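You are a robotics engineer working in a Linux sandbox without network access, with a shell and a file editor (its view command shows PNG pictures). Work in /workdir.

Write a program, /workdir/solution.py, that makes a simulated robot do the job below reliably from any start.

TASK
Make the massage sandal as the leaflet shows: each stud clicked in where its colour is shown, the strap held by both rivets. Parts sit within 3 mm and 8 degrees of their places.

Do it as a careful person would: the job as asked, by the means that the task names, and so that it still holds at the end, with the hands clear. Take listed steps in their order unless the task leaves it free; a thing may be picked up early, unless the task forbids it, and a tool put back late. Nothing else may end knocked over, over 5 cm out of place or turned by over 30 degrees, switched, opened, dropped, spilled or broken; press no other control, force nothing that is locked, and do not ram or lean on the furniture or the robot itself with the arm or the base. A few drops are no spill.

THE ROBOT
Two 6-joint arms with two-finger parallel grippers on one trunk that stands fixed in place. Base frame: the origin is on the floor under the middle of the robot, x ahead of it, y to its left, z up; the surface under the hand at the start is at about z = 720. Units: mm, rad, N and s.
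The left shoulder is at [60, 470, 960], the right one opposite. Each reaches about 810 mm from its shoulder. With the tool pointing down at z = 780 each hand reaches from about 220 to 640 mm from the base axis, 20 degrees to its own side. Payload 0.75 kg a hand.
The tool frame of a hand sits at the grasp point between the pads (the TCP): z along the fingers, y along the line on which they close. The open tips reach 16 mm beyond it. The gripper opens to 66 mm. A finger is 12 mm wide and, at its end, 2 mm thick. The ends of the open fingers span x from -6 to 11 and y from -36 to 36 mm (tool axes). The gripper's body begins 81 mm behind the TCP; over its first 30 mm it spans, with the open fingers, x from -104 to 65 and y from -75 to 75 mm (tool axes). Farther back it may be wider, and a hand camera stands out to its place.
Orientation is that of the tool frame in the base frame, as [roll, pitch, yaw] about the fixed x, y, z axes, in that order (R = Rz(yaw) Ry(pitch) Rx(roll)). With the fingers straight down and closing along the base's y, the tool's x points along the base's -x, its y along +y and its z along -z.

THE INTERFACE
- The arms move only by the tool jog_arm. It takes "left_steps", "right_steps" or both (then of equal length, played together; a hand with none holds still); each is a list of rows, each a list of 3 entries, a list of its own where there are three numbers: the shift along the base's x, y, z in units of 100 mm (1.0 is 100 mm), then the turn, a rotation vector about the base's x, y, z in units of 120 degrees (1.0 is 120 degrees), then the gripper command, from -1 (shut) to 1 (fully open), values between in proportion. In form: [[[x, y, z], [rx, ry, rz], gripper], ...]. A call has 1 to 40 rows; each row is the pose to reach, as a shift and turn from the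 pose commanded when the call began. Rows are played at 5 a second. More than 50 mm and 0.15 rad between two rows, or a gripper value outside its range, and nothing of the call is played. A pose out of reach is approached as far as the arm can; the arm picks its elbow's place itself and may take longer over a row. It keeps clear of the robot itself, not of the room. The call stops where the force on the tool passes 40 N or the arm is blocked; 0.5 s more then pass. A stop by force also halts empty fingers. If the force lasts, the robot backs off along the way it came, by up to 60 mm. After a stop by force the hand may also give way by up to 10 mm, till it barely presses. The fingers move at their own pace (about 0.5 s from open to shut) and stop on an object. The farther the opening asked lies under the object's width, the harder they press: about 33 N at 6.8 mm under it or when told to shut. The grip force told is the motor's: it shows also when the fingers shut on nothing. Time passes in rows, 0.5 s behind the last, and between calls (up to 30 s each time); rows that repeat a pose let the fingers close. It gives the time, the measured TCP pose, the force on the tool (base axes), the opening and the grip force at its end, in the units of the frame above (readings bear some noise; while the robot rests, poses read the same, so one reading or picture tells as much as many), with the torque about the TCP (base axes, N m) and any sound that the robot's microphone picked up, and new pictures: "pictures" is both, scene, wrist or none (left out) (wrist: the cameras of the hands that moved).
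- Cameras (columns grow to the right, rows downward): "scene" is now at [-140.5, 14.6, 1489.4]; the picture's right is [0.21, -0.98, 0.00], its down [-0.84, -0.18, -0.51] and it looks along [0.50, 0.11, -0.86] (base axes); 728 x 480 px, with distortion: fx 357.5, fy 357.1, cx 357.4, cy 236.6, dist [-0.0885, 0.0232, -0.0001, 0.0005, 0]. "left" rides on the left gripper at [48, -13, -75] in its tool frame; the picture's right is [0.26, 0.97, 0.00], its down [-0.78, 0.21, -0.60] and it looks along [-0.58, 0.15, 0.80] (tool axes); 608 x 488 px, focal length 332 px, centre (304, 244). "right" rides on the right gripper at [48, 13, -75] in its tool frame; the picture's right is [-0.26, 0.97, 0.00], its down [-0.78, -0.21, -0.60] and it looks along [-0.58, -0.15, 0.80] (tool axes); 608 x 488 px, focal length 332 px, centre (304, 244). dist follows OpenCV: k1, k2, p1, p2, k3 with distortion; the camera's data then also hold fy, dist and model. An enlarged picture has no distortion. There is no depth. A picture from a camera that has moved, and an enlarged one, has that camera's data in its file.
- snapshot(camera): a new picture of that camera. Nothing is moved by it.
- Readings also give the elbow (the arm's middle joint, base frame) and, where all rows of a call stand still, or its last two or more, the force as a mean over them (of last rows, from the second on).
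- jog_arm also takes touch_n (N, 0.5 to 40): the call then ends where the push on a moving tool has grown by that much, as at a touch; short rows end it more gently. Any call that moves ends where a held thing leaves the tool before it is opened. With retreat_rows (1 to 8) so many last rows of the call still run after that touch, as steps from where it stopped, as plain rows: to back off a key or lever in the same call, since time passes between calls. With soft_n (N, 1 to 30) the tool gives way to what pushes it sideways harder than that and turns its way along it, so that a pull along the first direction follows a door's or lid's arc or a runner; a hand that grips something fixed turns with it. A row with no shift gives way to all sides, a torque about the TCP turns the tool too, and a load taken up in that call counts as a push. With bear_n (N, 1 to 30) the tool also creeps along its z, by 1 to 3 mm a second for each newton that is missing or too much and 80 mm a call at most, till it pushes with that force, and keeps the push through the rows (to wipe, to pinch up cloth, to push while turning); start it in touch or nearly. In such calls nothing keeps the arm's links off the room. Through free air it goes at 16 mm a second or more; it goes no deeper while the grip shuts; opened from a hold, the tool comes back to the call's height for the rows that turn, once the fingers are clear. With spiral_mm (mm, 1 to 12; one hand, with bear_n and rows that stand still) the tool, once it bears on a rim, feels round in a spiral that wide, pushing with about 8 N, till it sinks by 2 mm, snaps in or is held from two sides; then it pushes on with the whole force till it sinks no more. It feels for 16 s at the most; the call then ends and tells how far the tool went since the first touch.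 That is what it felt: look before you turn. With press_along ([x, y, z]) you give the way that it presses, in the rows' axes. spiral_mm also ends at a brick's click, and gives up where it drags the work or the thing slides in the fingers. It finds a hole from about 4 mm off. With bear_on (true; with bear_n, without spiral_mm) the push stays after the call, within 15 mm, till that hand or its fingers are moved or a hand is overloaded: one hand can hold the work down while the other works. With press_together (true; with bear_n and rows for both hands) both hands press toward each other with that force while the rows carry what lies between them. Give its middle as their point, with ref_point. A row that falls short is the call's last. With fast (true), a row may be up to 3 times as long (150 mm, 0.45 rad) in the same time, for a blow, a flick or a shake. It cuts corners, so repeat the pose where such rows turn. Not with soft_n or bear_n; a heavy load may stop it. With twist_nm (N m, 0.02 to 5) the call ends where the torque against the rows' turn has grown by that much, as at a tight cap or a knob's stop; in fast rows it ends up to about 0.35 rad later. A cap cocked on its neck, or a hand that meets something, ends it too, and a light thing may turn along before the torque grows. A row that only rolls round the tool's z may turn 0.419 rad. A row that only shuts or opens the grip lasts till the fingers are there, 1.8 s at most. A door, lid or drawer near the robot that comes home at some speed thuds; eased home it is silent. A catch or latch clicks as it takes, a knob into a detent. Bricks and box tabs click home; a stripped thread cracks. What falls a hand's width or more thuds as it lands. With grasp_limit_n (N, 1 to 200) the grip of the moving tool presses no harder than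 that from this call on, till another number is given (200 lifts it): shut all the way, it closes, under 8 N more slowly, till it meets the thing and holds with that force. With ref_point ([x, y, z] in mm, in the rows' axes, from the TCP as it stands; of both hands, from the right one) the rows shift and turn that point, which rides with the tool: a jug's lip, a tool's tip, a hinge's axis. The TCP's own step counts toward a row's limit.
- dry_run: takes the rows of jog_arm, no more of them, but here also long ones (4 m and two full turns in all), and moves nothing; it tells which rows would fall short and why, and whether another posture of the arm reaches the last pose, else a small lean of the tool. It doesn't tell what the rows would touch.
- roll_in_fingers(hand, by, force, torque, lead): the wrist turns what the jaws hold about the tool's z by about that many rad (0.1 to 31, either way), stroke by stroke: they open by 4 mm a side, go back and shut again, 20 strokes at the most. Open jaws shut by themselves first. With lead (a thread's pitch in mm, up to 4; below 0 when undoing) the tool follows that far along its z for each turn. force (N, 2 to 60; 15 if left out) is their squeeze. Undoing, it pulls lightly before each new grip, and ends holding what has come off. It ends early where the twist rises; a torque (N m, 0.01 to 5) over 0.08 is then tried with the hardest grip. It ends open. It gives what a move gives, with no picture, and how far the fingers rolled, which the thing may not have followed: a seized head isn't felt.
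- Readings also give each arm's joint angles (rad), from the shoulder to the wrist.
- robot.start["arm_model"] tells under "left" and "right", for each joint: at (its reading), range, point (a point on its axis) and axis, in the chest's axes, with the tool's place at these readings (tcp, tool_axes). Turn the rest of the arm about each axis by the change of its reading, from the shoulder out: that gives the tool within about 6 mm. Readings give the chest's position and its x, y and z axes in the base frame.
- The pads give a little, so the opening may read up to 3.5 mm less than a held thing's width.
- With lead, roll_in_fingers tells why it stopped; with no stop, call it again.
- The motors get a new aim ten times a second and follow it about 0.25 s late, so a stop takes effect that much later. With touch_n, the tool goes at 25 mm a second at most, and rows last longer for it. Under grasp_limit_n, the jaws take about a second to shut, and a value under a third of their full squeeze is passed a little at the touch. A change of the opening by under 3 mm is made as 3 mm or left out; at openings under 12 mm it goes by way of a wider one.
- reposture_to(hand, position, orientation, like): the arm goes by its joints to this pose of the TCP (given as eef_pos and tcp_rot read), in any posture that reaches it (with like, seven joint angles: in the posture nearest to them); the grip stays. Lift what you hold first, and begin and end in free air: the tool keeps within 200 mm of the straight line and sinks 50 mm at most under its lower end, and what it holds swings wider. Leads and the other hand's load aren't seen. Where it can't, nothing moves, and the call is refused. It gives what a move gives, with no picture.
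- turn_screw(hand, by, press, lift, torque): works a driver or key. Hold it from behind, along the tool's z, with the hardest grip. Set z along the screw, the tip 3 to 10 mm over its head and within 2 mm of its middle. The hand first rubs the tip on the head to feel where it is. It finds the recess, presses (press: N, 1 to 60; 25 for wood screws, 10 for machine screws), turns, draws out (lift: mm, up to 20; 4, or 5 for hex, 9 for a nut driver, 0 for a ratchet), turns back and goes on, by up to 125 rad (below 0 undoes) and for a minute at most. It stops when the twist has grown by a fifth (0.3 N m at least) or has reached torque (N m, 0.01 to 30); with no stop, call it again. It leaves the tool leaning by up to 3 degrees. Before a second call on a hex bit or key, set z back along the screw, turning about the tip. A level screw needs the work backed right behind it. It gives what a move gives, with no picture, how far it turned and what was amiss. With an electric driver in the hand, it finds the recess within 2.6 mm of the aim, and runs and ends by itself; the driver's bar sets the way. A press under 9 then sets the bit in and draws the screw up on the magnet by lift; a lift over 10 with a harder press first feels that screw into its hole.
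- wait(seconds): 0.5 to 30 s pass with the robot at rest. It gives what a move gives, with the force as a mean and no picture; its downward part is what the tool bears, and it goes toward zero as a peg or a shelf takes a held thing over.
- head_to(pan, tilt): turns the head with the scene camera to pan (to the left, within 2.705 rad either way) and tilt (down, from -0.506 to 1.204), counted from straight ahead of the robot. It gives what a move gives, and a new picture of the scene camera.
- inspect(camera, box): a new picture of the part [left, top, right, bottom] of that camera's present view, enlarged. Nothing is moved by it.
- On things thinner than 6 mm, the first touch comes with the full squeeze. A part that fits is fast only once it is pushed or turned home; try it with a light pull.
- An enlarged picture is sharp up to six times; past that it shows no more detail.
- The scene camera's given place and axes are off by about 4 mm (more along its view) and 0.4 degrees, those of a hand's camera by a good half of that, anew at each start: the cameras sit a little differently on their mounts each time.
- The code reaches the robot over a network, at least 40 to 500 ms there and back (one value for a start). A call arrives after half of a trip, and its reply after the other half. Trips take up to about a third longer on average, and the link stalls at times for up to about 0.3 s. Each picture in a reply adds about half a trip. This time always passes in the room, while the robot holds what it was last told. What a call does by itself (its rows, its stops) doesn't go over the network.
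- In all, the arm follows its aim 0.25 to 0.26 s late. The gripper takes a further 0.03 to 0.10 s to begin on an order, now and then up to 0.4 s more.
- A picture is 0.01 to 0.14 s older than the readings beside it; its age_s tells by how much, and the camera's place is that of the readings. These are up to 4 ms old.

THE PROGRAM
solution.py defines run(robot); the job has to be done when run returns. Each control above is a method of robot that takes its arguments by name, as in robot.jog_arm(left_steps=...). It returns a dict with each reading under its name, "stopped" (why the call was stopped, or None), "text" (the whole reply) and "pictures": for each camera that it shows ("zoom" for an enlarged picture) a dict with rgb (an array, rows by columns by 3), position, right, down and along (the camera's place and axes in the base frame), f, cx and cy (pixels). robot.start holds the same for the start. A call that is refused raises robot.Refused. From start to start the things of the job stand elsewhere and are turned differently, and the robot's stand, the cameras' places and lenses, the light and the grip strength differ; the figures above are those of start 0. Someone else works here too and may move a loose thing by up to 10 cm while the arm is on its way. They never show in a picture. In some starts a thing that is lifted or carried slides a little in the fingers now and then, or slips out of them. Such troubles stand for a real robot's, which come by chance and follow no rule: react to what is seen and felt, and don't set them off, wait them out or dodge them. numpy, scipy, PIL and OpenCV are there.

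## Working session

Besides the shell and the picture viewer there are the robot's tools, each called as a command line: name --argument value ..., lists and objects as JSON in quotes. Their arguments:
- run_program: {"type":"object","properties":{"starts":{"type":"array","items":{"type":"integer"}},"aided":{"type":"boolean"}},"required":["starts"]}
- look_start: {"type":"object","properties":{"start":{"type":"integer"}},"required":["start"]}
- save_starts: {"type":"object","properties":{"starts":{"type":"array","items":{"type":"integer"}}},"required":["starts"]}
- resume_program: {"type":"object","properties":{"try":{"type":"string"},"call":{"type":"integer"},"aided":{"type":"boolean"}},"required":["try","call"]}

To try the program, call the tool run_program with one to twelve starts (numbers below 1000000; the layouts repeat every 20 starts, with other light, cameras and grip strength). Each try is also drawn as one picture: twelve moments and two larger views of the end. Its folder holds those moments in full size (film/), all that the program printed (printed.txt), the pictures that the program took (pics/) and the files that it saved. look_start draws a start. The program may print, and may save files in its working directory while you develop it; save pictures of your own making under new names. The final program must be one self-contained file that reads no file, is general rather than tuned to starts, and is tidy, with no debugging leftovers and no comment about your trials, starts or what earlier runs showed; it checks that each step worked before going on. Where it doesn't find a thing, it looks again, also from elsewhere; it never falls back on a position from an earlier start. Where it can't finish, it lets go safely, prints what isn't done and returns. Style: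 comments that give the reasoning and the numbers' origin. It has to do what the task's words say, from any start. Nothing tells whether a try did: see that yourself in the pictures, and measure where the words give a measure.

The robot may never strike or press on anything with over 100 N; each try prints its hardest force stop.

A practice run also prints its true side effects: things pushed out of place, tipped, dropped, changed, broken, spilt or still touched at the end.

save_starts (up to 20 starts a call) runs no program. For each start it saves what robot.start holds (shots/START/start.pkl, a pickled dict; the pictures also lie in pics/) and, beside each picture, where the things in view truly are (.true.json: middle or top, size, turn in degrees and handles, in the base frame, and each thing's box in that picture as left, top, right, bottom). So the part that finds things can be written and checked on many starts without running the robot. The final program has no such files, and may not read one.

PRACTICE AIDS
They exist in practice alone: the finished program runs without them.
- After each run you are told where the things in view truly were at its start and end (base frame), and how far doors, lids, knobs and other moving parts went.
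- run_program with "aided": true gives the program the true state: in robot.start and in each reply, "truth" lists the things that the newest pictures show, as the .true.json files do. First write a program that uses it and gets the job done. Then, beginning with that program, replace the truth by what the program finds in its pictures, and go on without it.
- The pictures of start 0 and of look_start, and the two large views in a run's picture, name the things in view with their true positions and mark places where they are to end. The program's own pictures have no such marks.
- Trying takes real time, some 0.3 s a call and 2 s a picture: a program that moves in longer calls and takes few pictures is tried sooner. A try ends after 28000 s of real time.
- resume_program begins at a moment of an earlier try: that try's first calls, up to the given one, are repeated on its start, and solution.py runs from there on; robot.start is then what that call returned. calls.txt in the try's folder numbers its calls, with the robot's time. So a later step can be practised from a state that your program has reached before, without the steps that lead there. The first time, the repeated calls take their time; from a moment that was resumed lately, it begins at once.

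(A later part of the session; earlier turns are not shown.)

```bash
cd /workdir && cat src/e_plan.py
```

```text
# ---------------------------------------------------------------- planning
@functools.lru_cache(None)
def hand_points(side, opening):
    """Points on the hand's lower surface in the tool frame, and their distance from the tips."""
    points = []
    for z in (16.5, 12, 6, 0, -8, -16, -25, -35, -45, -58, -70):
        low, high, thick = finger_section(z)
        ys = opening / 2 + np.linspace(0, thick, int(thick / 10) + 2)
        points.append(box(np.linspace(low, high, int((high - low) / 12) + 2), np.r_[ys, -ys], (z,)))
    points += [box(np.linspace(-20, 27, 4), np.linspace(-75, 75, 11), (-81,)),              # the rail
               box((35, 50, 65), np.linspace(-18, 18, 4) - 13 * side, (-81, -95, -110)),    # the camera
               box((-104, -85, -65, -45), (-21, -7, 7, 21), (-94,)),                        # its counterpart
               box((-113,), (-21, -7, 7, 21), (-120,))]
    points = np.concatenate(points)
    return points, norm((points - TIP)[:, ::2])


class Ground:
    """What the hand must keep clear of: the chart of heights, grown sideways by margins."""

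    MARGINS = (2, 4, 8, 16)

    def __init__(self, heights):
        self.heights = heights
        self.charts = np.array([cv2.dilate(heights, cv2.getStructuringElement(cv2.MORPH_ELLIPSE, (m + 1, m + 1)))
                                for m in self.MARGINS])

    def gap(self, points, margin=3):
        return points[..., 2] - self.charts[(margin, *Chart.index(points))]

    def room(self, arm, position, axes, opening):
        """0 if the hand would touch, 1 if it is tight, 2 if there is room to spare.

        The hand may truly be turned by 3 degrees, so the margin grows by 0.05 mm per mm."""
        points, far = hand_points(arm.side, round(opening))
        points, margin = position + points @ axes.T, (far > 20).astype(int) + (far > 60)
        if np.any(self.gap(points, margin) < 0.05 * far - 1.8):
            return 0
        return 1 if np.any(self.gap(points, margin + 1) < 0.085 * far - 2.2) else 2

    def cost(self, arm, position, axes, opening, height=45):
        """How awkward it is to come down to this pose from that height."""
        slack = arm.slack(position, axes)
        if slack > 0:
            slack = min(slack, arm.slack(position + UP * height, axes))
        room = slack > 0 and self.room(arm, position, axes, opening)
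        return 5 * max(0, 1 - slack / 0.35) ** 2 + (room == 1) * 2.0 if room else np.inf

    def hover(self, arm, position, axes, opening):
        """How high over a pose the hand is safe before its camera has told where it truly is."""
        points = position + hand_points(arm.side, round(opening))[0] @ axes.T
        return max(45.0, 14 - self.gap(points).min())


def hold_angle(axes, axis):
    """The angle from the fingers to the stem, above 0 toward the camera's side."""
    return np.arctan2(axes[:, 0] @ axis, axes[:, 2] @ axis)


def hold_point(angle):
    """Where in the tool frame the head's underside should be at this hold angle."""
    axis = np.array([np.sin(angle), 0, np.cos(angle)])
    if abs(angle) > 1.0:        # only to lay it down anew: the head's middle 3.5 mm within the pads
        return TIP - UP * 3.5 + axis * Shape.wall / 2
    # The pads cover the head's side, but end 2.8 mm short of its underside, so that
    # they are clear of the sole when the stud is home.
    share = np.clip(angle / 0.87, -1, 1)
    return TIP + [TIP_HALF * share, 0, 0] + axis * (2.8 + TIP_HALF * (1 - abs(share)) * abs(axis[0]))


def open_for(shape):
    return 2 * shape.radius + 13


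def strap_hold(side, tilt):
    """The strap's pose in the tool frame, with the jaws on the two edges of the arch's top."""
    axes = ry(np.arctan(SLOPE)) @ lean(side * np.pi / 2, tilt)
    return (3, 0, 6) - axes.T @ arch(np.mean(BAND), np.array([np.pi / 2]), 2)[0], axes.T


def tool_for(pose, load):
    """The tool's pose at which a thing that is held like load has this pose."""
    axes = pose[1] @ load[1].T
    return pose[0] - axes @ load[0], axes


# Tilted by about 25 degrees, the hand's camera sees both seams and the holes beside the near foot.
STRAP_HOLDS = [(4 * abs(tilt - 0.42), strap_hold(side, tilt)) for side in (1, -1) for tilt in (0.1, 0.26, 0.42, 0.58, 0.74)]
AZIMUTHS = np.radians(np.arange(0, 360, 15))
# The hand's body touches the table beyond about -42 and 54 degrees. A stud that lies
# flat is thus picked at one end of this range and set in at the other.
TILTS = np.radians([-40, -30, -20, -10, 0, 10, 20, 30, 40, 50])
HOLD_RANGE = np.radians([-44, 56])


class Planner:
    """Chooses arms, grasps, holes and places by trying all and adding up their awkwardness."""

    def __init__(self, world, arms, without=()):
        self.world, self.arms = world, arms
        self.ground = Ground(world.heights(without))
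        self.known = {}

    def grasps(self, part, tilts=TILTS):
        """All ways to grip a part: cost, arm and tool axes."""
        azimuths = AZIMUTHS if abs(part.axis[2]) > 0.95 else azimuth_of(part.axis) + np.array([0, np.pi])
        for arm in self.arms:
            if norm((part.centre - arm.shoulder)[:2]) < 760:
                for azimuth, tilt in itertools.product(azimuths, tilts):
                    axes = lean(azimuth, tilt)
                    position = part.centre - axes @ hold_point(hold_angle(axes, part.axis))
                    cost = self.ground.cost(arm, position, axes, open_for(part.shape))
                    if cost < np.inf:
                        yield cost + 0.3 * abs(tilt), arm, axes

    def setting(self, arm, kind, angle):
        """The best way to set in a stud that is held at this angle: cost, hole and azimuth."""
        key = arm.name, kind, round(angle, 2)
            world, best = self.world, (np.inf, None, None)
            for k in world.open_holes(kind) if HOLD_RANGE[0] < angle < HOLD_RANGE[1] else ():
                seat = world.on_sole(world.seat(k))
                own, other = (norm((seat - arm.shoulder * (1, s, 1))[:2]) for s in (1, -1))
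                # Far holes come first, while no stud stands before them; each arm keeps to
                # its end; and past 15 degrees the camera sees the stem under the head.
                extra = (0.01 * (world.sole[0][0] + 120 - seat[0]) + 0.003 * (own - other + 400)
                         + 2 * max(0, 0.3 - angle) + 3 * max(0, angle - 0.7))
                if within(world.on_board(rectangle(*np.outer(BOARD_HALF, (-1, 1)))), seat) < 0:
                    extra += 6      # pressing here would tip the sole over the board's edge
                for azimuth in AZIMUTHS:
                    axes = lean(azimuth, angle)
                    cost = self.ground.cost(arm, seat - axes @ hold_point(angle), axes, 2 * SHAPES[kind].radius + 7)
                    best = min(best, (cost + extra, k, azimuth), key=lambda b: b[0])
            self.known[key] = best

    def direct(self, part, tilts=TILTS):
        """The best grasp after which the part can be set in at once: cost, arm and tool axes."""
        return min(((cost + self.setting(arm, part.kind, hold_angle(axes, part.axis))[0], arm, axes)
                    for cost, arm, axes in self.grasps(part, tilts)), key=lambda g: g[0], default=(np.inf, None, None))

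    def places(self, kind):
        """Free places on the board and ways to lie there that allow a direct grasp, best first."""
            found = []
            for local in box(np.arange(-100, 101, 25), np.arange(-275, 276, 25), (BOARD,)):
                spot = self.world.on_board(local)
                if self.ground.gap(spot + CIRCLE * 10).min() < -1:
                    continue
                for azimuth in AZIMUTHS[::2]:
                    part = Part(kind, spot, -UP, BOARD).rest(heading(azimuth), BOARD)
                    cost = self.direct(part, TILTS[[0, -1]])[0]
                    if cost < np.inf:
                        # It may roll, so it should lie well inside the board's edges.
                        found.append((cost + max(0, 70 - (BOARD_HALF - np.abs(local[:2])).min()) / 30, part))
            self.known[kind] = sorted(found, key=lambda f: f[0])
        return self.known[kind]

    def laying(self, arm, kind, angle, start):
        """The best way to lay down a stud held at this angle: cost, place and tool axes."""
        best = (np.inf, None, None)
        flat = angle - np.sign(angle) * np.pi / 2       # the tilt at which it lies flat
        tilt = np.clip(flat, -0.6, 0.75)
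        if abs(tilt - flat) < 0.5:                      # from there it falls onto its side
            for later, part in self.places(kind):
                if later > best[0]:
                    break
                axes = lean(azimuth_of(part.axis) + np.pi * (angle > 0), tilt)
                cost = self.ground.cost(arm, part.centre + UP * 2 - axes @ hold_point(angle), axes, open_for(part.shape))
                cost += later + 0.004 * norm(part.centre - start) + 4 * abs(tilt - flat)
                best = min(best, (cost, part, axes), key=lambda b: b[0])
        return best

    def relay(self, part):
        """The best grasp after which the part can be laid down better: cost, arm and tool axes."""
        cheapest = {}
        for grasp in self.grasps(part):
            key = grasp[1], round(hold_angle(grasp[2], part.axis), 1)
            cheapest[key] = min(cheapest.get(key, grasp), grasp, key=lambda g: g[0])
        return min(((cost + self.laying(arm, part.kind, hold_angle(axes, part.axis), part.centre)[0], arm, axes)
                    for cost, arm, axes in cheapest.values()), key=lambda g: g[0], default=(np.inf, None, None))

    def strap_cost(self, arm, pose, load):
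        return self.ground.cost(arm, *tool_for(pose, load), FULL_OPENING, 50)

    def strap_aside(self, arm, load):
        """The best place to set the strap down out of the way, and take it from later: cost and pose."""
        world, best = self.world, (np.inf, None)
        if 'aside' not in self.known:
            # The table beside the board's ends is bare. It ends 35 mm before the board does.
            spots = world.on_board(box((-90, -40, 10, 60), (-500, -450, -400, 400, 450, 500), (TABLE,)))
            things = np.array([part.middle for part in world.parts] + [world.sole[0]])
            self.known['aside'] = [
                (6 * np.exp(-norm(things - spot) / 90).sum(), (spot - rz(yaw) @ (24, 0, -PEG), rz(yaw)))
                for spot in spots if self.ground.gap(spot + CIRCLE * 45, 3).min() > -1 for yaw in AZIMUTHS[::2]]
        for crowding, pose in self.known['aside']:
            cost = crowding + 0.003 * norm(pose[0] - world.sole[0])
            if cost < best[0]:
                cost += self.strap_cost(arm, pose, load)
            if cost < best[0] and set(STUDS) <= world.clicked:
                cost += self.strap_grasp(pose, False)[0]
            best = min(best, (cost, pose), key=lambda b: b[0])
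        return best

    def strap_grasp(self, pose, aside):
        """The best hold on the strap, to set it aside or on the sole: cost, arm and load."""
        best = (np.inf, None, None)
        for arm, (extra, load) in itertools.product(self.arms, STRAP_HOLDS):
            cost = extra + self.strap_cost(arm, pose, load)
            if cost < best[0]:
                cost += self.strap_aside(arm, load)[0] if aside else self.strap_cost(arm, self.world.sole, load)
            best = min(best, (cost, arm, load), key=lambda b: b[0])
        return best

    def pressing(self, top):
        """The best way to press on a dome with shut fingers: cost, arm, point of the tool and its axes."""
        found = []
        for arm, azimuth, tilt in itertools.product(self.arms, AZIMUTHS, TILTS[2:]):
            axes, point = lean(azimuth, tilt), TIP + (TIP_HALF * np.clip(tilt / 0.3, -1, 1), 0, 0)
            found.append((self.ground.cost(arm, top - axes @ point, axes, 0) + 4 * abs(tilt), arm, point, axes))
        return min(found, key=lambda f: f[0])

    def viewpoint(self, point, distance, arms):
        """An arm and a pose whose camera looks nearly straight down on a point ahead of the fingers."""
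        found = []
        for arm, azimuth, tilt in itertools.product(arms, AZIMUTHS[::2], np.radians([-30, -15, 0, 15, 30])):
            axes = lean(azimuth, tilt)
            position = point - axes[:, 2] * distance
            sight = point - position - axes @ arm.lens.origin
            cost = (self.ground.cost(arm, position, axes, 40, 0) + 3 * angle_between(sight, -UP)
                    + 0.2 * np.abs(arm.joints_for(position, axes) - arm.joints())[3:].max()
                    + 0.004 * norm(point - arm.shoulder))
            found.append((cost, arm, position, axes))
        return min(found, key=lambda f: f[0])

    def route(self, arm, goal):
        """Joint angles up to the goal. Where the hand would come near things, the shoulder lifts it."""
        start = arm.joints()
        points = hand_points(arm.side, round(max(arm.opening, arm.read('grip_width'))))[0]
        points = np.concatenate([points] + [piece.at(*arm.load)[::3] for piece in pieces_of(arm.kind)])
        path = np.linspace(start, goal, int(np.abs((goal - start) * (20, 16, 12, 8, 8, 5)).max()) + 2)
        lifts = np.zeros(len(path))
        for k, q in enumerate(path):
            while lifts[k] < 0.8:
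                position, axes = arm.forward(q - np.eye(6)[1] * lifts[k])
                if self.ground.gap(position - arm.offset + points @ axes.T).min() > (13 if k in (0, len(path) - 1) else 25):
                    break
                lifts[k] += 0.02
        numbers = np.arange(len(path))
        path[:, 1] -= (lifts - 0.025 * np.maximum(np.abs(numbers - numbers[:, None]) - 1, 0)).max(1)
        return [*path, goal]


# The sole slides, and a stud spins in its hole. Pulled by a stud, the sole follows like a
# trailer; how readily it turns depends on the radius of gyration of its support (mm).
GYRATION = (60.0, 95.0)


def sole_cost(world, arms, places, yaws):
    """How badly the sole would lie at each of these poses."""
    holes = places[:, None] + np.exp(1j * yaws)[:, None] * (HOLES[:, 0] + 1j * HOLES[:, 1])
    near, far = np.sort([np.abs(holes - complex(*arm.shoulder[:2])) for arm in arms], 0)
    local = (holes - complex(*world.board[0][:2])) * np.exp(-1j * azimuth_of(world.board[1][:, 0]))
    # Pointing down, a hand reaches 585 mm from its shoulder; tilted, it reaches about 700.
    return ((np.maximum(near - 530, 0) ** 2).mean(1) / 30 ** 2 + np.maximum(near.max(1) - 585, 0) ** 2 / 25 ** 2
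            + (np.maximum(far - 620, 0) ** 2).mean(1) / 70 ** 2
            + (np.maximum(np.abs(local.real) - BOARD_HALF[0] + 15, 0) ** 2).max(1) / 12 ** 2)


def plan_tow(world, arms, arm, k, axes, heights, guess=None):
    """Three pulls on the stud in hole k that bring the sole to a better pose: gain and pulls.

    Random pulls are played through with the trailer's law; the best breed the next round."""
    random = np.random.default_rng(k)
    blocked = cv2.distanceTransform((heights > BOARD + 3).astype(np.uint8), cv2.DIST_L2, 3)
    free = cv2.distanceTransform((heights <= BOARD + 3).astype(np.uint8), cv2.DIST_L2, 3)
    trouble = np.maximum(14 - (free - blocked) * Chart.cell, 0) ** 2 / 100
    lever = complex(*HOLES[k, :2])
    edge = np.r_[SOLE_EDGE, (SOLE_EDGE + np.roll(SOLE_EDGE, 1, 0)) / 2] @ [1, 1j, 0] - lever
    wrist = -axes @ (hold_point(hold_angle(axes, -UP)) + UP * HAND) - arm.shoulder

    def outcome(pulls, gyration):
        pin = np.full(len(pulls), complex(*world.on_sole(HOLES[k])[:2]))
        yaw, worst = np.full(len(pulls), azimuth_of(world.sole[1][:, 0])), 0
        for step in np.repeat(pulls.T / 4, 4, 0):
            yaw = yaw + (np.conj(lever * np.exp(1j * yaw)) * step).imag / (gyration ** 2 + abs(lever) ** 2)
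            pin = pin + step
            rim = pin[:, None] + edge * np.exp(1j * yaw)[:, None]
            reach = np.hypot(np.abs(pin + complex(*wrist[:2])), SOLE + wrist[2])
            worst = np.maximum(worst, trouble[Chart.index(np.dstack([rim.real, rim.imag]))].max(1)
                               + np.maximum(reach - 590, 0) ** 2 / 20)
        return sole_cost(world, arms, pin - lever * np.exp(1j * yaw), yaw) + 2 * worst + 0.003 * np.abs(pulls).sum(1)

    best = np.zeros((1, 3), complex) if guess is None else np.array([guess, np.zeros(3)])
    for scatter, count in ((70, 900), (30, 400), (14, 300), (6, 200)):
        noise = random.normal(0, scatter, (count, 3, 2)) @ [1, 1j]
        pulls = np.r_[best, best[random.integers(len(best), size=count)] + noise * (random.random((count, 3)) < 0.7)]
        costs = np.mean([outcome(pulls, gyration) for gyration in GYRATION], 0)
        best = pulls[np.argsort(costs)[:12]]
    return outcome(np.zeros((1, 3), complex), GYRATION[0])[0] - costs.min(), best[0]
```

```bash
cd /workdir && cat src/f_skills.py
```

```text
# ---------------------------------------------------------------- skills
class Hands:
    """What the arms can do with the kit. A skill that does not work raises Failed."""

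    def __init__(self, robot):
        self.link = Link(robot)
        self.arms = [Arm(self.link, name) for name in ('left', 'right')]
        self.world = World(self.link)

    def planner(self, *without):
        for arm in self.arms:
            arm.forget_correction()
        return Planner(self.world, self.arms, without)

    # -------------------------------------------------------- getting about
    def park(self, arm):
        """Beside its own shoulder a hand hides nothing from the scene camera or the other hand."""
        if not arm.parked:
            goal = arm.inverse(np.array([230.0, 640 * arm.side, 1000]), lean(0.8 * arm.side, 0))
            arm.follow([goal] if self.world.sole is None else self.planner().route(arm, goal))
            arm.parked = True

    def travel(self, arm, position, axes, planner):
        for other in self.arms:
            if other is not arm:
                self.park(other)
        arm.forget_correction()
        arm.follow(planner.route(arm, arm.joints_for(position, axes)))
        log('    arrived', arm.name, arm.pose()[0] - position, np.degrees(turn_vector(arm.pose()[1] @ axes.T)))  #DEV
        if norm(arm.pose()[0] - position) > 10:
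            arm.line(position, axes)

    def retreat(self):
        """After a failure: lets go of what is not to be carried, and rises."""
        for arm in self.arms:
            if not arm.parked:
                if not arm.kind and arm.opening == 0:
                    arm.let_go(4)
                if arm.pose()[0][2] < SOLE + 130:
                    arm.rise(45)

    # -------------------------------------------------------- looking with a hand
    def blob_of(self, arm, part):
        """The patch in the hand's camera that is nearest to where a part should be."""
        point, width = part.middle, 110
        for _ in range(2):
            view = arm.look_at(point, width)
            blobs = find_blobs(view, part.kind, view.scale(point), arm.fingers())
            if not blobs:
                dump('noblob', view)  #DEV
                width = 170
                continue
            blob = min(blobs, key=lambda b: norm(b.middle - view.project(point)))
            if view.inside(blob.rim, 3).all():
                return blob
            point = view.origin + view.ray(blob.middle) * view.depth(point)
        raise Failed('a %s part is not where it was' % part.kind)

    def examine(self, part):
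        """Looks at a part from above to learn what it is and how it rests."""
        world, planner = self.world, self.planner()
        cost, arm, position, axes = planner.viewpoint(part.middle, 100, [a for a in self.arms if not a.kind])
        if cost == np.inf:
            raise Failed('a %s part is out of reach' % part.kind)
        arm.opening = 40
        self.travel(arm, position, axes, planner)
        blob = self.blob_of(arm, part)
        part.kind = blob.kind(part.kind)
        flaw, centre, axis = blob.identify(part.kind, resting_axes(), blob.view.depth(part.middle), 20)
        dump('examine %s %.2f' % (part.kind, flaw), blob.view, part.shape.at(centre, axis))  #DEV
        if flaw > 2.5:
            raise Failed('what looked like a %s part is none' % part.kind)
        if abs(axis[2]) > 0.95 or abs(axis[2]) < 0.2:
            axis = unit(axis * ((0, 0, 1) if abs(axis[2]) > 0.5 else (1, 1, 0)))
        level = world.level_under(part.middle, blob.on_wood())
        sunk = level > BOARD and axis[2] == -1
        part.rest(axis, level, part.shape.stem * sunk)
        log('examine', part.kind, flaw, part.centre, axis, level, 'seen-off', centre - part.centre, truth(self.link, part.kind, part.centre))  #DEV
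        for k in world.open_holes(part.kind) if sunk else ():
            if norm((world.on_sole(HOLES[k]) - part.centre)[:2]) < 8 and (k in STUDS or world.strap_seated):
                world.parts.remove(part)
                world.filled.add(k)

    def sight_part(self, arm, part, first):
        """Corrects the arm's pose by a part, and the part's heading by what is seen."""
        shape, centre, axis = part.shape, part.centre, part.axis
        if first:
            blob = self.blob_of(arm, part)
            view, centre = blob.view, blob.align(shape, axis, blob.view.depth(part.middle), 12)
            centre, axis = blob.fit(shape, centre, axis, 4, 0.06)
        else:
            view = arm.look_at(part.middle, 55)
        (centre, axes), shown, good = trace([view], shape.pieces, (centre, axes_along(axis)), centre,
                                            np.r_[np.full(3, 4 if first else 1.5), 0.04, 0.04, 1e-3],
                                            arm.fingers(), (2.5, 1.5, 0.8, 0.4, 0.3))
        dump('part', view, arm.fingers())  #DEV
        log('    part', centre - part.centre, axes[:, 2], shown, good)  #DEV
        if good.sum() < max(0.25 * shown.sum(), 15):
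            raise Failed('the %s part does not look as it should' % part.kind)
        arm.correct(centre - axes[:, 2] * 4, part.centre - part.axis * 4)
        if abs(part.axis[2]) < 0.95:
            part.axis = rz(azimuth_of(axes[:, 2]) - azimuth_of(part.axis)) @ part.axis

    def sight_held(self, arm, view=None):
        """Finds how a part sits in the fingers. They centre it, but it may slide and swing."""
        shape, (centre, axes) = SHAPES[arm.kind], arm.held()
        view = view or arm.look_at(centre + axes[:, 2] * 2, 50)
        tool = arm.pose()[1]
        near = arm.fingers([-arm.side])
        fits = []
        for swing in (0, 0.25, -0.25, 0.5, -0.5):
            angle = hold_angle(tool, axes[:, 2]) + swing
            middle = arm.place_of((arm.load[0] - arm.load[1][:, 2] * 5) * (1, 0, 1))
            start = tool @ ry(angle)
            fits.append(trace([view], shape.pieces, (middle + start[:, 2] * 5, start), middle,
                              (1.5, 0.3, 1.5, 0.025, 0.12, 1e-3), near, (2.5, 1.5, 0.8, 0.4, 0.3)))
            pose, shown, good = max(fits, key=lambda f: f[2].sum())
            if good.sum() > 0.6 * shown.sum():
                break
        arm.set_held(pose)
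        dump('held', view, near)  #DEV
        log('    held', arm.load[0], np.degrees(hold_angle(tool, pose[1][:, 2])), arm.load[1][1, 2], shown, good, len(fits))  #DEV
        if good.sum() < 0.25 * shown.sum():
            raise Failed('the %s part in the hand does not look as it should' % arm.kind)

    def sight_sole(self, arm, local, first, close=None):
        """Corrects the arm's pose by the holes and studs round a point of the sole."""
        world, point, view = self.world, self.world.on_sole(local), arm.look()
        marks, pieces = world.marks()
        hidden = arm.fingers() + [piece.at(*arm.held()) for piece in pieces_of(arm.kind)]
        pose, spread = world.sole, (1.5, 1.5, 1.5, 0.015, 0.015, 0.015)
        if first:
            spots = find_spots(view, 2 * int(7 * view.scale(point)) + 1, hidden)
            pose, seen = match_spots(view, spots, marks, pose, point, (8, 8, 8, 0.05, 0.05, 0.05))
            log('    spots', len(spots), seen)  #DEV
            if len(seen) < 3:
                dump('nosole', view, dots=spots)  #DEV
                raise Failed('the sole is not where it was')
        pose, shown, good = trace([view] + [close] * bool(close), pieces, pose, pose[0] + pose[1] @ local, spread,
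                                  hidden, (2, 1.2, 0.6, 0.4))
        dump('sole', view, hidden[:2])  #DEV
        log('    sole', pose[0] + pose[1] @ local - point, np.degrees(turn_vector(pose[1] @ world.sole[1].T)), shown.sum(), good.sum())  #DEV
        if good.sum() < max(0.3 * shown.sum(), 25):
            raise Failed('the sole does not look as it should')
        arm.correct(pose[0] + pose[1] @ local, point, world.sole[1] @ pose[1].T)

    # -------------------------------------------------------- studs and rivets
    def grip(self, arm, part, axes, planner):
        """Comes down over a part, looking as it goes, and shuts the fingers on its head."""
        point, planned = hold_point(hold_angle(axes, part.axis)), part.axis
        arm.opening = open_for(part.shape)
        height = planner.ground.hover(arm, part.centre - axes @ point, axes, arm.opening)
        self.travel(arm, part.centre - axes @ point + UP * height, axes, planner)
        self.sight_part(arm, part, True)
        for height in (14, 0, 0, 0):
            aligned = rz(azimuth_of(part.axis) - azimuth_of(planned)) @ axes
            arm.bring(point, part.centre + UP * height, aligned, 3 if height else 0.8, pace=15)
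            self.sight_part(arm, part, False)
            miss = aligned.T @ (part.centre - arm.place_of(point))
            log('    grip miss', miss)  #DEV
            if norm(miss * (1, 0.5, 0.8)) < 1.1:
                break
        arm.set_held((part.centre, axes_along(part.axis)))
        arm.set_opening(0)
        arm.width = arm.read('grip_width')
        state(arm, 'shut')  #DEV
        # The pads give, so the opening reads up to 3.5 mm less than the head is wide.
        if not -4 < arm.width - 2 * part.shape.radius < 1.5:
            raise Failed('the fingers missed the head of a %s part' % part.kind)

    def pick(self, arm, part, axes):
        try:
            self.grip(arm, part, axes, self.planner(part))
        finally:
            self.world.parts.remove(part)       # whatever came of it, it may have moved
        arm.kind = part.kind
        arm.rise(45)
        self.sight_held(arm)

    def lay(self, arm, place, axes):
        """Lays the part in the hand down on the board."""
        planner = self.planner()
        position = place.centre - axes @ arm.load[0]
        self.travel(arm, position + UP * 45, axes, planner)
        arm.line(position + UP * 14, axes)
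        arm.bear(2, 2.5)
        state(arm, 'laid')  #DEV
        arm.let_go(5)
        arm.rise(45)

    def set_in(self, arm, k, azimuth):
        """Puts the part in the hand into hole k and presses it home."""
        world, shape, planner = self.world, SHAPES[arm.kind], self.planner()
        mouth, clicks = world.on_sole(world.seat(k)), self.link.clicks

        def tip():
            return arm.load[0] + arm.load[1][:, 2] * shape.stem

        def upright():
            axes = lean(azimuth, hold_angle(np.eye(3), arm.load[1][:, 2]))
            return turn_onto(axes @ arm.load[1][:, 2], -UP) @ axes

        def sight(height):
            close = arm.look_at(mouth + UP * (height / 2 + 5), 50 + height)
            self.sight_held(arm, close)
            self.sight_sole(arm, world.seat(k), False, close)
            dump('close', close)  #DEV
            log('    tip', arm.place_of(tip()) - mouth, arm.held()[1][:, 2])  #DEV
            return norm((arm.place_of(tip()) - mouth)[:2])

        def depth():
            return mouth[2] - arm.place_of(tip())[2]

        position = mouth - upright() @ arm.load[0]
        height = planner.ground.hover(arm, position, upright(), arm.width) + shape.stem
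        self.travel(arm, position + UP * height, upright(), planner)
        self.sight_sole(arm, world.seat(k), True)
        # One camera tells depth worst, so after a miss it tries nearer and farther.
        for farther in (0, 0, 1.3, -1.3):
            arm.bring(tip(), mouth + UP * 13, upright(), 3, pace=15)
            sight(13)
            aim = mouth + unit((mouth - arm.place_of(arm.lens.origin)) * (1, 1, 0)) * farther
            for _ in range(3):
                arm.bring(tip(), aim + UP * 3, upright(), 0.6, pace=8)
                if sight(3) < 0.9 + abs(farther):
                    break
            arm.line(arm.pose()[0] + aim - UP * 4.5 - arm.place_of(tip()), pace=3)
            state(arm, 'stroke %.1f' % depth())  #DEV
            if depth() < 3:
                arm.bear(3, 1.2)
                state(arm, 'bear %.1f' % depth())  #DEV
            if depth() > 3:
                break
            dump('missed', arm.look_at(mouth, 50))  #DEV
        else:
            raise Failed('the %s part does not go into its hole' % arm.kind)
        kind, arm.kind = arm.kind, None         # from here on it stays in the sole
        world.filled.add(k)
        if depth() < shape.stem - 2.5:
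            arm.line(arm.pose()[0] - UP * (shape.stem - 1.5 - depth()), pace=3)
        arm.bear(3, 0.8)
        state(arm, 'seated %.1f' % depth())  #DEV
        # The head slides in the fingers at about 22 N, which reads as 26.
        if self.link.clicks > clicks or arm.press(26):
            world.clicked.add(k)
        log('SET', kind, k, k in world.clicked, depth(), truth(self.link, kind, mouth))  #DEV
        arm.let_go(3)
        arm.rise(45)

    def press_home(self, k):
        """Presses on the dome of a part that stands in hole k, with the fingers shut."""
        world, planner = self.world, self.planner(k)
        local = world.seat(k) + UP * (SHAPES[KINDS[k]].height + 1)
        top = world.on_sole(local)
        cost, arm, point, axes = planner.pressing(top)
        if cost == np.inf:
            raise Failed('a %s part cannot be pressed home' % KINDS[k])
        arm.opening = 0
        height = planner.ground.hover(arm, top - axes @ point, axes, 0)
        self.travel(arm, top - axes @ point + UP * height, axes, planner)
        self.sight_sole(arm, local, True)
        for height in (14, 3):
            arm.bring(point, top + UP * height, axes, height / 4, pace=15)
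            self.sight_sole(arm, local, False, arm.look_at(top, 60))
        arm.bring(point, top + UP * 2, axes, 0.8, pace=8)
        clicks = self.link.clicks
        arm.bear(3, 1.2)
        state(arm, 'dome %.1f' % (arm.place_of(point) - top)[2])  #DEV
        # Push fits take up to 25 N; a call stops by itself at 40 N.
        if self.link.clicks > clicks or arm.press(36):
            world.clicked.add(k)
        log('PRESSED', k, k in world.clicked, truth(self.link, KINDS[k], top))  #DEV
        arm.rise(45)
        if k not in world.clicked:
            raise Failed('a %s part did not click' % KINDS[k])

    def tow(self, arm, k, axes, pulls):
        """Draws the sole along by the stud in hole k, and looks after each pull how it has followed."""
        world = self.world
        self.grip(arm, world.seated_part(k), axes, self.planner(k))
        heights = world.heights(['sole'])
        for _ in range(8):
            pulls = [pull for pull in pulls if abs(pull) > 4]
            if not pulls:
                break
            pull = pulls[0] * min(1, 70 / abs(pulls[0]))
            arm.line(arm.pose()[0] + (pull.real, pull.imag, 0), pace=8)
            state(arm, 'pulled %s' % np.round(pulls))  #DEV
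            world.find_sole()
            guess = [pull for pull in [pulls[0] - pull] + pulls[1:] if abs(pull) > 4]
            gain, pulls = plan_tow(world, self.arms, arm, k, axes, heights, (guess + [0] * 3)[:3])
            if gain < 0.5:
                break
        arm.let_go(4)
        arm.rise(45)

    # -------------------------------------------------------- the strap
    def sight_strap(self, arm, pose, first):
        """The strap's pose as the hand's camera sees it."""
        view = arm.look_at(pose[0] + pose[1] @ STRAP_MIDDLE, 190 if first else 140)
        poses = [pose]
        if first:       # the scene camera may have taken front for back
            poses.append(shifted(pose, pose[0] + pose[1] @ (np.mean(BAND), 0, 0), np.array([0, 0, 0, 0, 0, np.pi])))
        spread = (9, 9, 9, 0.08, 0.08, 0.1) if first else (3, 3, 3, 0.06, 0.04, 0.04)
        seen, score = max((match_stitches(view, p, spread, arm.fingers()) for p in poses), key=lambda m: m[1])
        dump('strap %.0f' % score, view, arm.fingers())  #DEV
        log('    strap', score, seen[0] + seen[1] @ STRAP_MIDDLE - pose[0] - pose[1] @ STRAP_MIDDLE, np.degrees(turn_vector(pose[1].T @ seen[1])))  #DEV
        if score < 14:
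            raise Failed('the strap is not where it was')
        return seen

    def pick_strap(self, arm, load):
        world, planner = self.world, self.planner('strap')
        arm.opening = FULL_OPENING
        position, axes = tool_for(world.strap, load)
        self.travel(arm, position + UP * 50, axes, planner)
        for height in (18, 0, None):
            seen = self.sight_strap(arm, world.strap, height == 18)
            middle = world.strap[0] + world.strap[1] @ STRAP_MIDDLE
            arm.correct(seen[0] + seen[1] @ STRAP_MIDDLE, middle)
            flipped = seen[1][:, 0] @ world.strap[1][:, 0] < 0
            world.strap = middle - seen[1] @ STRAP_MIDDLE, seen[1]
            if flipped:
                raise Failed('the strap stands the other way round')
            position, axes = tool_for(world.strap, load)
            if height is not None:
                arm.bring(np.zeros(3), position + UP * height, axes, 4 if height else 2, pace=15)
        arm.set_held(world.strap)
        arm.set_opening(0)
        arm.width = arm.read('grip_width')
        state(arm, 'shut')  #DEV
        if not -5 < arm.width - np.ptp(BAND) < 3:
            raise Failed('the fingers missed the strap')
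        arm.kind = 'strap'
        arm.rise(25)
        arm.set_held(self.sight_strap(arm, arm.held(), False))
        log('    load', arm.load[0] - load[0], np.degrees(turn_vector(load[1].T @ arm.load[1])))  #DEV

    def put_strap(self, arm, pose):
        """Stands the strap on the table."""
        position, axes = tool_for(pose, arm.load)
        self.travel(arm, position + UP * 40, axes, self.planner('strap'))
        arm.bring(np.zeros(3), position + UP * 6, axes, 3, pace=15)
        arm.bear(3, 2)
        state(arm, 'stood')  #DEV
        arm.let_go(8)
        arm.rise(45)

    def seat_strap(self, arm):
        """Sets the strap's four pegs into their holes."""
        world, planner = self.world, self.planner('strap')
        middle = HOLES[PEGS].mean(0)

        def tips():
            position, axes = arm.held()
            return position + (HOLES[PEGS] - UP * PEG) @ axes.T - world.on_sole(HOLES[PEGS])

        def bring(height, tolerance):
            arm.bring(arm.load[0] + arm.load[1] @ middle, world.on_sole(middle) + UP * (PEG + height),
                      tool_for(world.sole, arm.load)[1], tolerance, pace=10)
            arm.set_held(self.sight_strap(arm, arm.held(), False))
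            self.sight_sole(arm, middle, False)
            log('    tips', tips())  #DEV

        position, axes = tool_for(world.sole, arm.load)
        self.travel(arm, position + UP * 45, axes, planner)
        self.sight_sole(arm, middle, True)
        for _ in range(4):
            bring(14, 3)
            for _ in range(4):
                bring(4, 0.7)
                if norm(tips()[:, :2]).max() < 1.1:
                    break
            arm.line(arm.pose()[0] - UP * 5 - tips().mean(0), pace=3)
            state(arm, 'stroke %s' % np.round(tips()[:, 2], 1))  #DEV
            arm.bear(4, 1.6)
            state(arm, 'bear %s' % np.round(tips()[:, 2], 1))  #DEV
            arm.set_held(self.sight_strap(arm, arm.held(), False))
            self.sight_sole(arm, middle, False)
            log('    tips', tips())  #DEV
            if tips()[:, 2].max() < -2.5:
                break
        else:
            raise Failed('the pegs of the strap do not go into their holes')
        arm.kind = None
        arm.press(18)
        arm.let_go(8)
        arm.rise(15)
        self.sight_sole(arm, middle, False)
        seen = self.sight_strap(arm, world.sole, False)
        off = seen[0] + HOLES[PEGS] @ seen[1].T - world.on_sole(HOLES[PEGS])
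        log('STRAP', off, truth(self.link, 'strap', seen[0]), truth(self.link, 'sole', seen[0]))  #DEV
        world.strap_seated = norm(off).max() < 2.5
        arm.rise(35)
        if not world.strap_seated:
            raise Failed('the strap does not sit flat on the sole')
```

```bash
cd /workdir && cat src/g_main.py src/z_dev.py && cat t_plan.py && cat lib.py lay.py m.py
```

```text
# ---------------------------------------------------------------- the job
class Job(Hands):
    """Does the leaflet's steps in their order, and looks at the kit anew before each move."""

    def __init__(self, robot):
        super().__init__(robot)
        self.failures = 0       # since the last step that worked
        self.tows = 0

    def begin(self):
        for arm in self.arms:
            self.park(arm)
            for _ in range(3):
                if arm.calibrate():
                    break
                # Its fingers may show better against another ground.
                arm.line(arm.pose()[0] + (40, -60 * arm.side, 0))
        self.world.aim_head()

    def look(self):
        for arm in self.arms:
            self.park(arm)
        self.world.survey()

    def step(self):
        """Does the next thing to do. Returns whether all is done."""
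        world = self.world
        self.look()
        for arm in self.arms:
            if arm.kind:
                self.use_strap(arm) if arm.kind == 'strap' else self.use(arm)
                return False
        for k in world.filled - world.clicked:
            self.press_home(k)
            return False
        if world.clicked and self.tows < 5 and self.improve_sole():
            return False
        if not set(STUDS) <= world.clicked:
            self.fetch(('red', 'yellow', 'blue'))
        elif not world.strap_seated:
            self.fetch_strap()
        elif not set(RIVETS) <= world.clicked:
            self.fetch(('brass',))
        else:
            return True
        return False

    def strap_in_the_way(self):
        world = self.world
        return not world.strap_seated and abs((world.strap[0] - world.board[0]) @ world.board[1][:, 1]) < BOARD_HALF[1]

    def fetch_strap(self):
        """Picks the strap: for the sole once the studs are in, and else to set it aside."""
        planner, strap, cost = self.planner('strap'), self.world.strap, np.inf
        if set(STUDS) <= self.world.clicked:
            cost, arm, load = planner.strap_grasp(strap, False)
        if cost == np.inf:
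            cost, arm, load = planner.strap_grasp(strap, True)
        if cost == np.inf:
            raise Failed('the strap is out of reach')
        log('PICK STRAP', arm.name, cost, load[1][2])  #DEV
        self.pick_strap(arm, load)
        self.use_strap(arm)

    def use_strap(self, arm):
        planner = self.planner('strap')
        if set(STUDS) <= self.world.clicked and planner.strap_cost(arm, self.world.sole, arm.load) < np.inf:
            return self.seat_strap(arm)
        cost, pose = planner.strap_aside(arm, arm.load)
        if cost == np.inf:
            raise Failed('there is no place for the strap')
        log('ASIDE', cost, pose[0])  #DEV
        self.put_strap(arm, pose)

    def best_tow(self, *without):
        """The gain of the best way to tow the sole, and its arm, hole, tool axes and pulls."""
        world, plans = self.world, []
        heights = world.heights(('sole', *without))
        for k in world.clicked & set(STUDS):
            grasps = list(self.planner(k, *without).grasps(world.seated_part(k), TILTS[3:8]))
            for arm in self.arms:
                cost, _, axes = min((g for g in grasps if g[1] is arm), key=lambda g: g[0], default=(np.inf,) * 3)
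                if cost < np.inf:
                    gain, pulls = plan_tow(world, self.arms, arm, k, axes, heights)
                    plans.append((gain - 0.3 * cost, arm, k, axes, pulls))
        log('tow?', without, [(round(float(p[0]), 1), p[1].name, p[2]) for p in plans])  #DEV
        return max(plans, key=lambda p: p[0], default=(0,))

    def improve_sole(self):
        """Tows the sole to where both arms reach it well, if that gains enough."""
        world = self.world
        place, yaw = complex(*world.sole[0][:2]), azimuth_of(world.sole[1][:, 0])
        log('sole cost', sole_cost(world, self.arms, np.array([place]), np.array([yaw])))  #DEV
        if world.strap_seated or sole_cost(world, self.arms, np.array([place]), np.array([yaw])) < 2:
            return False
        gain, *plan = self.best_tow()
        if self.strap_in_the_way() and not set(STUDS) <= world.clicked and self.best_tow('strap')[0] > gain + 1.5:
            self.fetch_strap()
        elif gain > 1.5:
            self.tows += 1
            self.tow(*plan)
        else:
            return False
        return True

    def fetch(self, kinds):
        """Picks the part that is best taken next, and uses it."""
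        world = self.world
        unknown = [part for part in world.parts if part.axis is None and part.failures < 2]
        for part in sorted(unknown, key=lambda part: part.middle[1]):
            try:
                self.examine(part)
            except Failed as failure:
                log('FAILED', failure)  #DEV
                part.failures += 1
        if world.filled - world.clicked:
            return
        options = []
        for part in world.parts:
            if part.kind in kinds and part.axis is not None and world.open_holes(part.kind):
                planner = self.planner(part)
                cost, arm, axes = planner.direct(part)
                if cost > 8 and world.clicked:
                    other = planner.relay(part)
                    if other[0] + 3 < cost:
                        cost, arm, axes = other[0] + 3, *other[1:]
                # A hand that leans far needs room, so such parts go in while the sole is empty.
                options.append((cost - 5 * (bool(world.clicked) and part.axis[2] > -0.9), arm, part, axes))
        log('options', [(o[2].kind[:2], round(float(o[0]), 1)) for o in options])  #DEV
        cost, arm, part, axes = min(options, key=lambda o: o[0], default=(np.inf, None, None, None))
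        if cost == np.inf and self.strap_in_the_way():
            return self.fetch_strap()
        if cost == np.inf:
            raise Failed('no part that is still needed can be taken')
        log('PICK', arm.name, part.kind, part.centre, part.axis, 'tool', axes[:, 2], 'angle', np.degrees(hold_angle(axes, part.axis)))  #DEV
        self.pick(arm, part, axes)
        self.use(arm)

    def use(self, arm):
        """Sets the part in the hand in, or else lays it down so that it can be taken better."""
        planner, angle = self.planner(), hold_angle(np.eye(3), arm.load[1][:, 2])
        cost, k, azimuth = planner.setting(arm, arm.kind, angle)
        log('USE', arm.kind, np.degrees(angle), cost, k, azimuth)  #DEV
        if cost < np.inf:
            return self.set_in(arm, k, azimuth)
        cost, place, axes = planner.laying(arm, arm.kind, angle, arm.pose()[0])
        if cost == np.inf:
            raise Failed('there is no place for the %s part' % arm.kind)
        log('LAY', cost, place.centre, place.axis, axes[:, 2])  #DEV
        self.lay(arm, place, axes)


def run(robot):
    job = Job(robot)
    job.begin()
    for _ in range(STEPS):
        try:
            log('--- step', job.link.last['t'], time.process_time())  #DEV
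            if job.step():
                break
            job.failures = 0
        except Failed as failure:
            log('FAILED', failure)  #DEV
            job.failures += 1
            if job.failures > 3:
                break
            job.retreat()
        except Exception:  #DEV
            log(traceback.format_exc()); break  #DEV
    log('clicked', job.world.clicked)  #DEV


# ---- development only
import pickle, time, json, traceback
LOG = open('log.txt', 'w')
def fmt(x):
    if isinstance(x, np.ndarray): return np.round(x.astype(float), 1 if np.abs(x).max(initial=0) > 3 else 2).tolist()
    if isinstance(x, (float, np.floating)): return round(float(x), 2)
    return x
def log(*a): print(*[fmt(x) for x in a], file=LOG, flush=True)
COUNT = [0]
def dump(tag, view, hulls=(), dots=()):
    COUNT[0] += 1
    im = np.ascontiguousarray(view.rgb[..., ::-1].astype(np.uint8))
    for p in hulls:
        if view.depth(p).min() > 5: cv2.polylines(im, [np.int32(Hull(view, p).corners * 16)], True, (255, 255, 255), 1, cv2.LINE_AA, 4)
    for d in dots: cv2.circle(im, tuple(np.int32(np.array(d[:2]) * 16).tolist()), int(16 * (d[2] if len(d) > 2 else 1.5)), (255, 0, 255), 1, cv2.LINE_AA, 4)
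    for es, gs in getattr(view, 'traced', {}).values():
        for e, g in zip(es, gs): cv2.circle(im, tuple(np.int32(e * 16).tolist()), 16, (0, 255, 0) if g else (0, 0, 255), -1, cv2.LINE_AA, 4)
    cv2.putText(im, '%d %s' % (COUNT[0], tag), (4, 16), 0, .55, (0, 255, 255), 1, cv2.LINE_AA)
    cv2.imwrite('d%03d_%s.jpg' % (COUNT[0], tag.split()[0]), im); log('    d%d' % COUNT[0], tag)
def state(arm, tag):
    r = arm.link.last; P, R = arm.pose()
    txt = [l for l in r.get('text', '').split('\n') if l and not l.startswith(('left', 'right', 'chest', 'head', 't:', 'the right tool went', 'the left tool went', 'stops so far'))]
    log('  [%s]' % tag, r['t'], P, 'F', arm.read('force'), 'w', arm.read('grip_width'), (r.get('stopped') or '')[:90], ' | '.join(txt)[:120])
def truth(link, name, near):
    T = [t for t in link.last.get('truth', []) if name in t['name']]
    if T:
        t = min(T, key=lambda t: norm(np.array(t['centre']) - near)); return t['centre'], t['yaw'], t['tilt']
# offline: the plan alone, on true layouts
import sys
from lib import *
from lay import things
import lib
class R:
    class Refused(Exception): pass
class Sim(Job):
    def __init__(s, n, seed=0):
        r=R(); r.start=pickle.load(open('shots/%d/start.pkl'%n,'rb')); super().__init__(r); s.rng=np.random.default_rng(seed); s.ev=[]
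        for a in s.arms: a.lens=View(r.start['pictures'][a.name],*a.reading())
        w=s.world; T=things(n)
        g=lambda k:[t for t in T if k in t['name']]
        b=g('work board')[0]; w.board=np.r_[b['centre'][:2],0],rz(np.radians(b['yaw']+90))
        t=g('sandal sole')[0]; A=rz(np.radians(t['yaw'])); w.sole=np.r_[t['centre'][:2],SOLE]+A@[2,-2,0],A
        t=g('sandal strap')[0]; A=rz(np.radians(t['yaw'])); w.strap=np.array(t['centre'])-A@[22.2,0,26],A
        for t in g('massage stud')+g('brass rivet'):
            kind=[k for k in SHAPES if k in t['name']][0]; sh=SHAPES[kind]; tl=np.radians(t['tilt'])
            ax=heading(np.radians(t['yaw']-90)+np.pi*s.rng.integers(2))*np.sin(tl)-UP*np.cos(tl)
            if t['tilt']<3: ax=-UP
            c=np.array(t['centre'])+ax*(sh.height-(sh.height+sh.stem)/2)
            p=Part(kind,c-ax*sh.height*.45,-UP,BOARD); p.centre,p.axis=c,ax; w.parts.append(p)
    def look(s): pass
    def pick(s,arm,part,axes):
        s.world.parts.remove(part); arm.kind=part.kind; a=hold_angle(axes,part.axis); arm.load=hold_point(a),ry(a)
        s.ev.append('%s%s%+d'%(arm.name[0].upper(),part.kind[:2],round(np.degrees(a))))
    def lay(s,arm,place,axes):
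        s.world.parts.append(Part(arm.kind,place.middle,-UP,BOARD).rest(place.axis,BOARD)); arm.kind=None; s.ev[-1]+='>lay'
    def set_in(s,arm,k,az):
        a=hold_angle(np.eye(3),arm.load[1][:,2]); c=s.planner().ground.cost(arm,s.world.on_sole(s.world.seat(k))-lean(az,a)@hold_point(a),lean(az,a),2*SHAPES[arm.kind].radius+7)
        arm.kind=None; s.world.filled.add(k); s.world.clicked.add(k); s.ev[-1]+='>%d(%.0f)'%(k,c)
    def tow(s,arm,k,axes,pulls):
        w=s.world; lever=complex(*HOLES[k,:2]); pin=complex(*w.on_sole(HOLES[k])[:2]); yaw=azimuth_of(w.sole[1][:,0])
        for step in np.repeat(np.array(pulls)/10,10): yaw+=(np.conj(lever*np.exp(1j*yaw))*step).imag/(75**2+abs(lever)**2); pin+=step
        c=pin-lever*np.exp(1j*yaw); w.sole=np.array([c.real,c.imag,SOLE]),rz(yaw); s.ev.append('TOW(%d,%d,%d|%.0f)'%(c.real,c.imag,np.degrees(yaw),sole_cost(w,s.arms,np.array([c]),np.array([yaw]))[0]))
    def pick_strap(s,arm,load): arm.kind='strap'; arm.load=load; s.ev.append(arm.name[0].upper()+'strap')
    def put_strap(s,arm,pose): arm.kind=None; s.world.strap=pose; s.ev[-1]+='>aside'
    def seat_strap(s,arm): arm.kind=None; s.world.strap=s.world.sole; s.world.strap_seated=True; s.ev[-1]+='>sole'
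def go(n,seed=0):
    t=time.time(); s=Sim(n,seed); np_=len(s.world.parts); end='LIMIT'
    for _ in range(32):
        try:
            if s.step(): end='OK'; break
        except Failed as e: end='FAIL %s %s'%(e,[(p.kind,np.round(p.centre).tolist(),np.round(p.axis,1).tolist()) for p in s.world.parts]); break
    print(n,np_,' '.join(s.ev),end,'%.0fs'%(time.time()-t),flush=True); return s
if __name__=='__main__':
    for n in sys.argv[2:]: go(int(n),int(sys.argv[1]))
import glob, json
from PIL import Image
exec(''.join(open(f).read() for f in sorted(glob.glob('/workdir/src/[a-m]_*.py'))))
import os
os.makedirs('/tmp/o',exist_ok=True)
exec(open('/workdir/src/z_dev.py').read().replace("'log.txt'","'/tmp/o/log.txt'").replace("'d%03d_","'/tmp/o/d%03d_"))
def mkview(rgb,f,centre,origin,axes):
    return View(dict(rgb=rgb,f=f,cx=centre[0]+.5,cy=centre[1]+.5,position=origin,right=axes[:,0],down=axes[:,1],along=axes[:,2]))
def loadpic(f):
    d=json.load(open(f.replace('.png','.json'))); d['rgb']=np.array(Image.open(f).convert('RGB')); return d
def load(f): return View(loadpic(f))
import json,glob,numpy as np
def things(s):
    out={}
    for f in sorted(glob.glob('shots/%d/pics/*true.json'%s)):
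        d=json.load(open(f)); d=d if isinstance(d,list) else d.get('things',d)
        for t in d: out[(t['name'],tuple(t['centre']))]=t
    return list(out.values())
if __name__=='__main__':
    import matplotlib; matplotlib.use('Agg')
import sys,glob,os
from mont import mont
# m.py run cols scale pattern...
d=sys.argv[1]
if d=='-': d=sorted(glob.glob('runs/*'))[-1]
elif not os.path.isdir(d): d=sorted(glob.glob('runs/*'+d+'*'))[-1]
fs=[]
for p in sys.argv[4:]:
    if p.isdigit(): p='d%03d_*.jpg'%int(p)
    if '-' in p and p.replace('-','').isdigit():
        a,b=map(int,p.split('-')); fs+=[f for k in range(a,b+1) for f in sorted(glob.glob(d+'/d%03d_*.jpg'%k))]
    else: fs+=sorted(glob.glob(d+'/'+p))
print(len(fs),d); mont(fs,'v/a.png',int(sys.argv[2]),float(sys.argv[3]))
```

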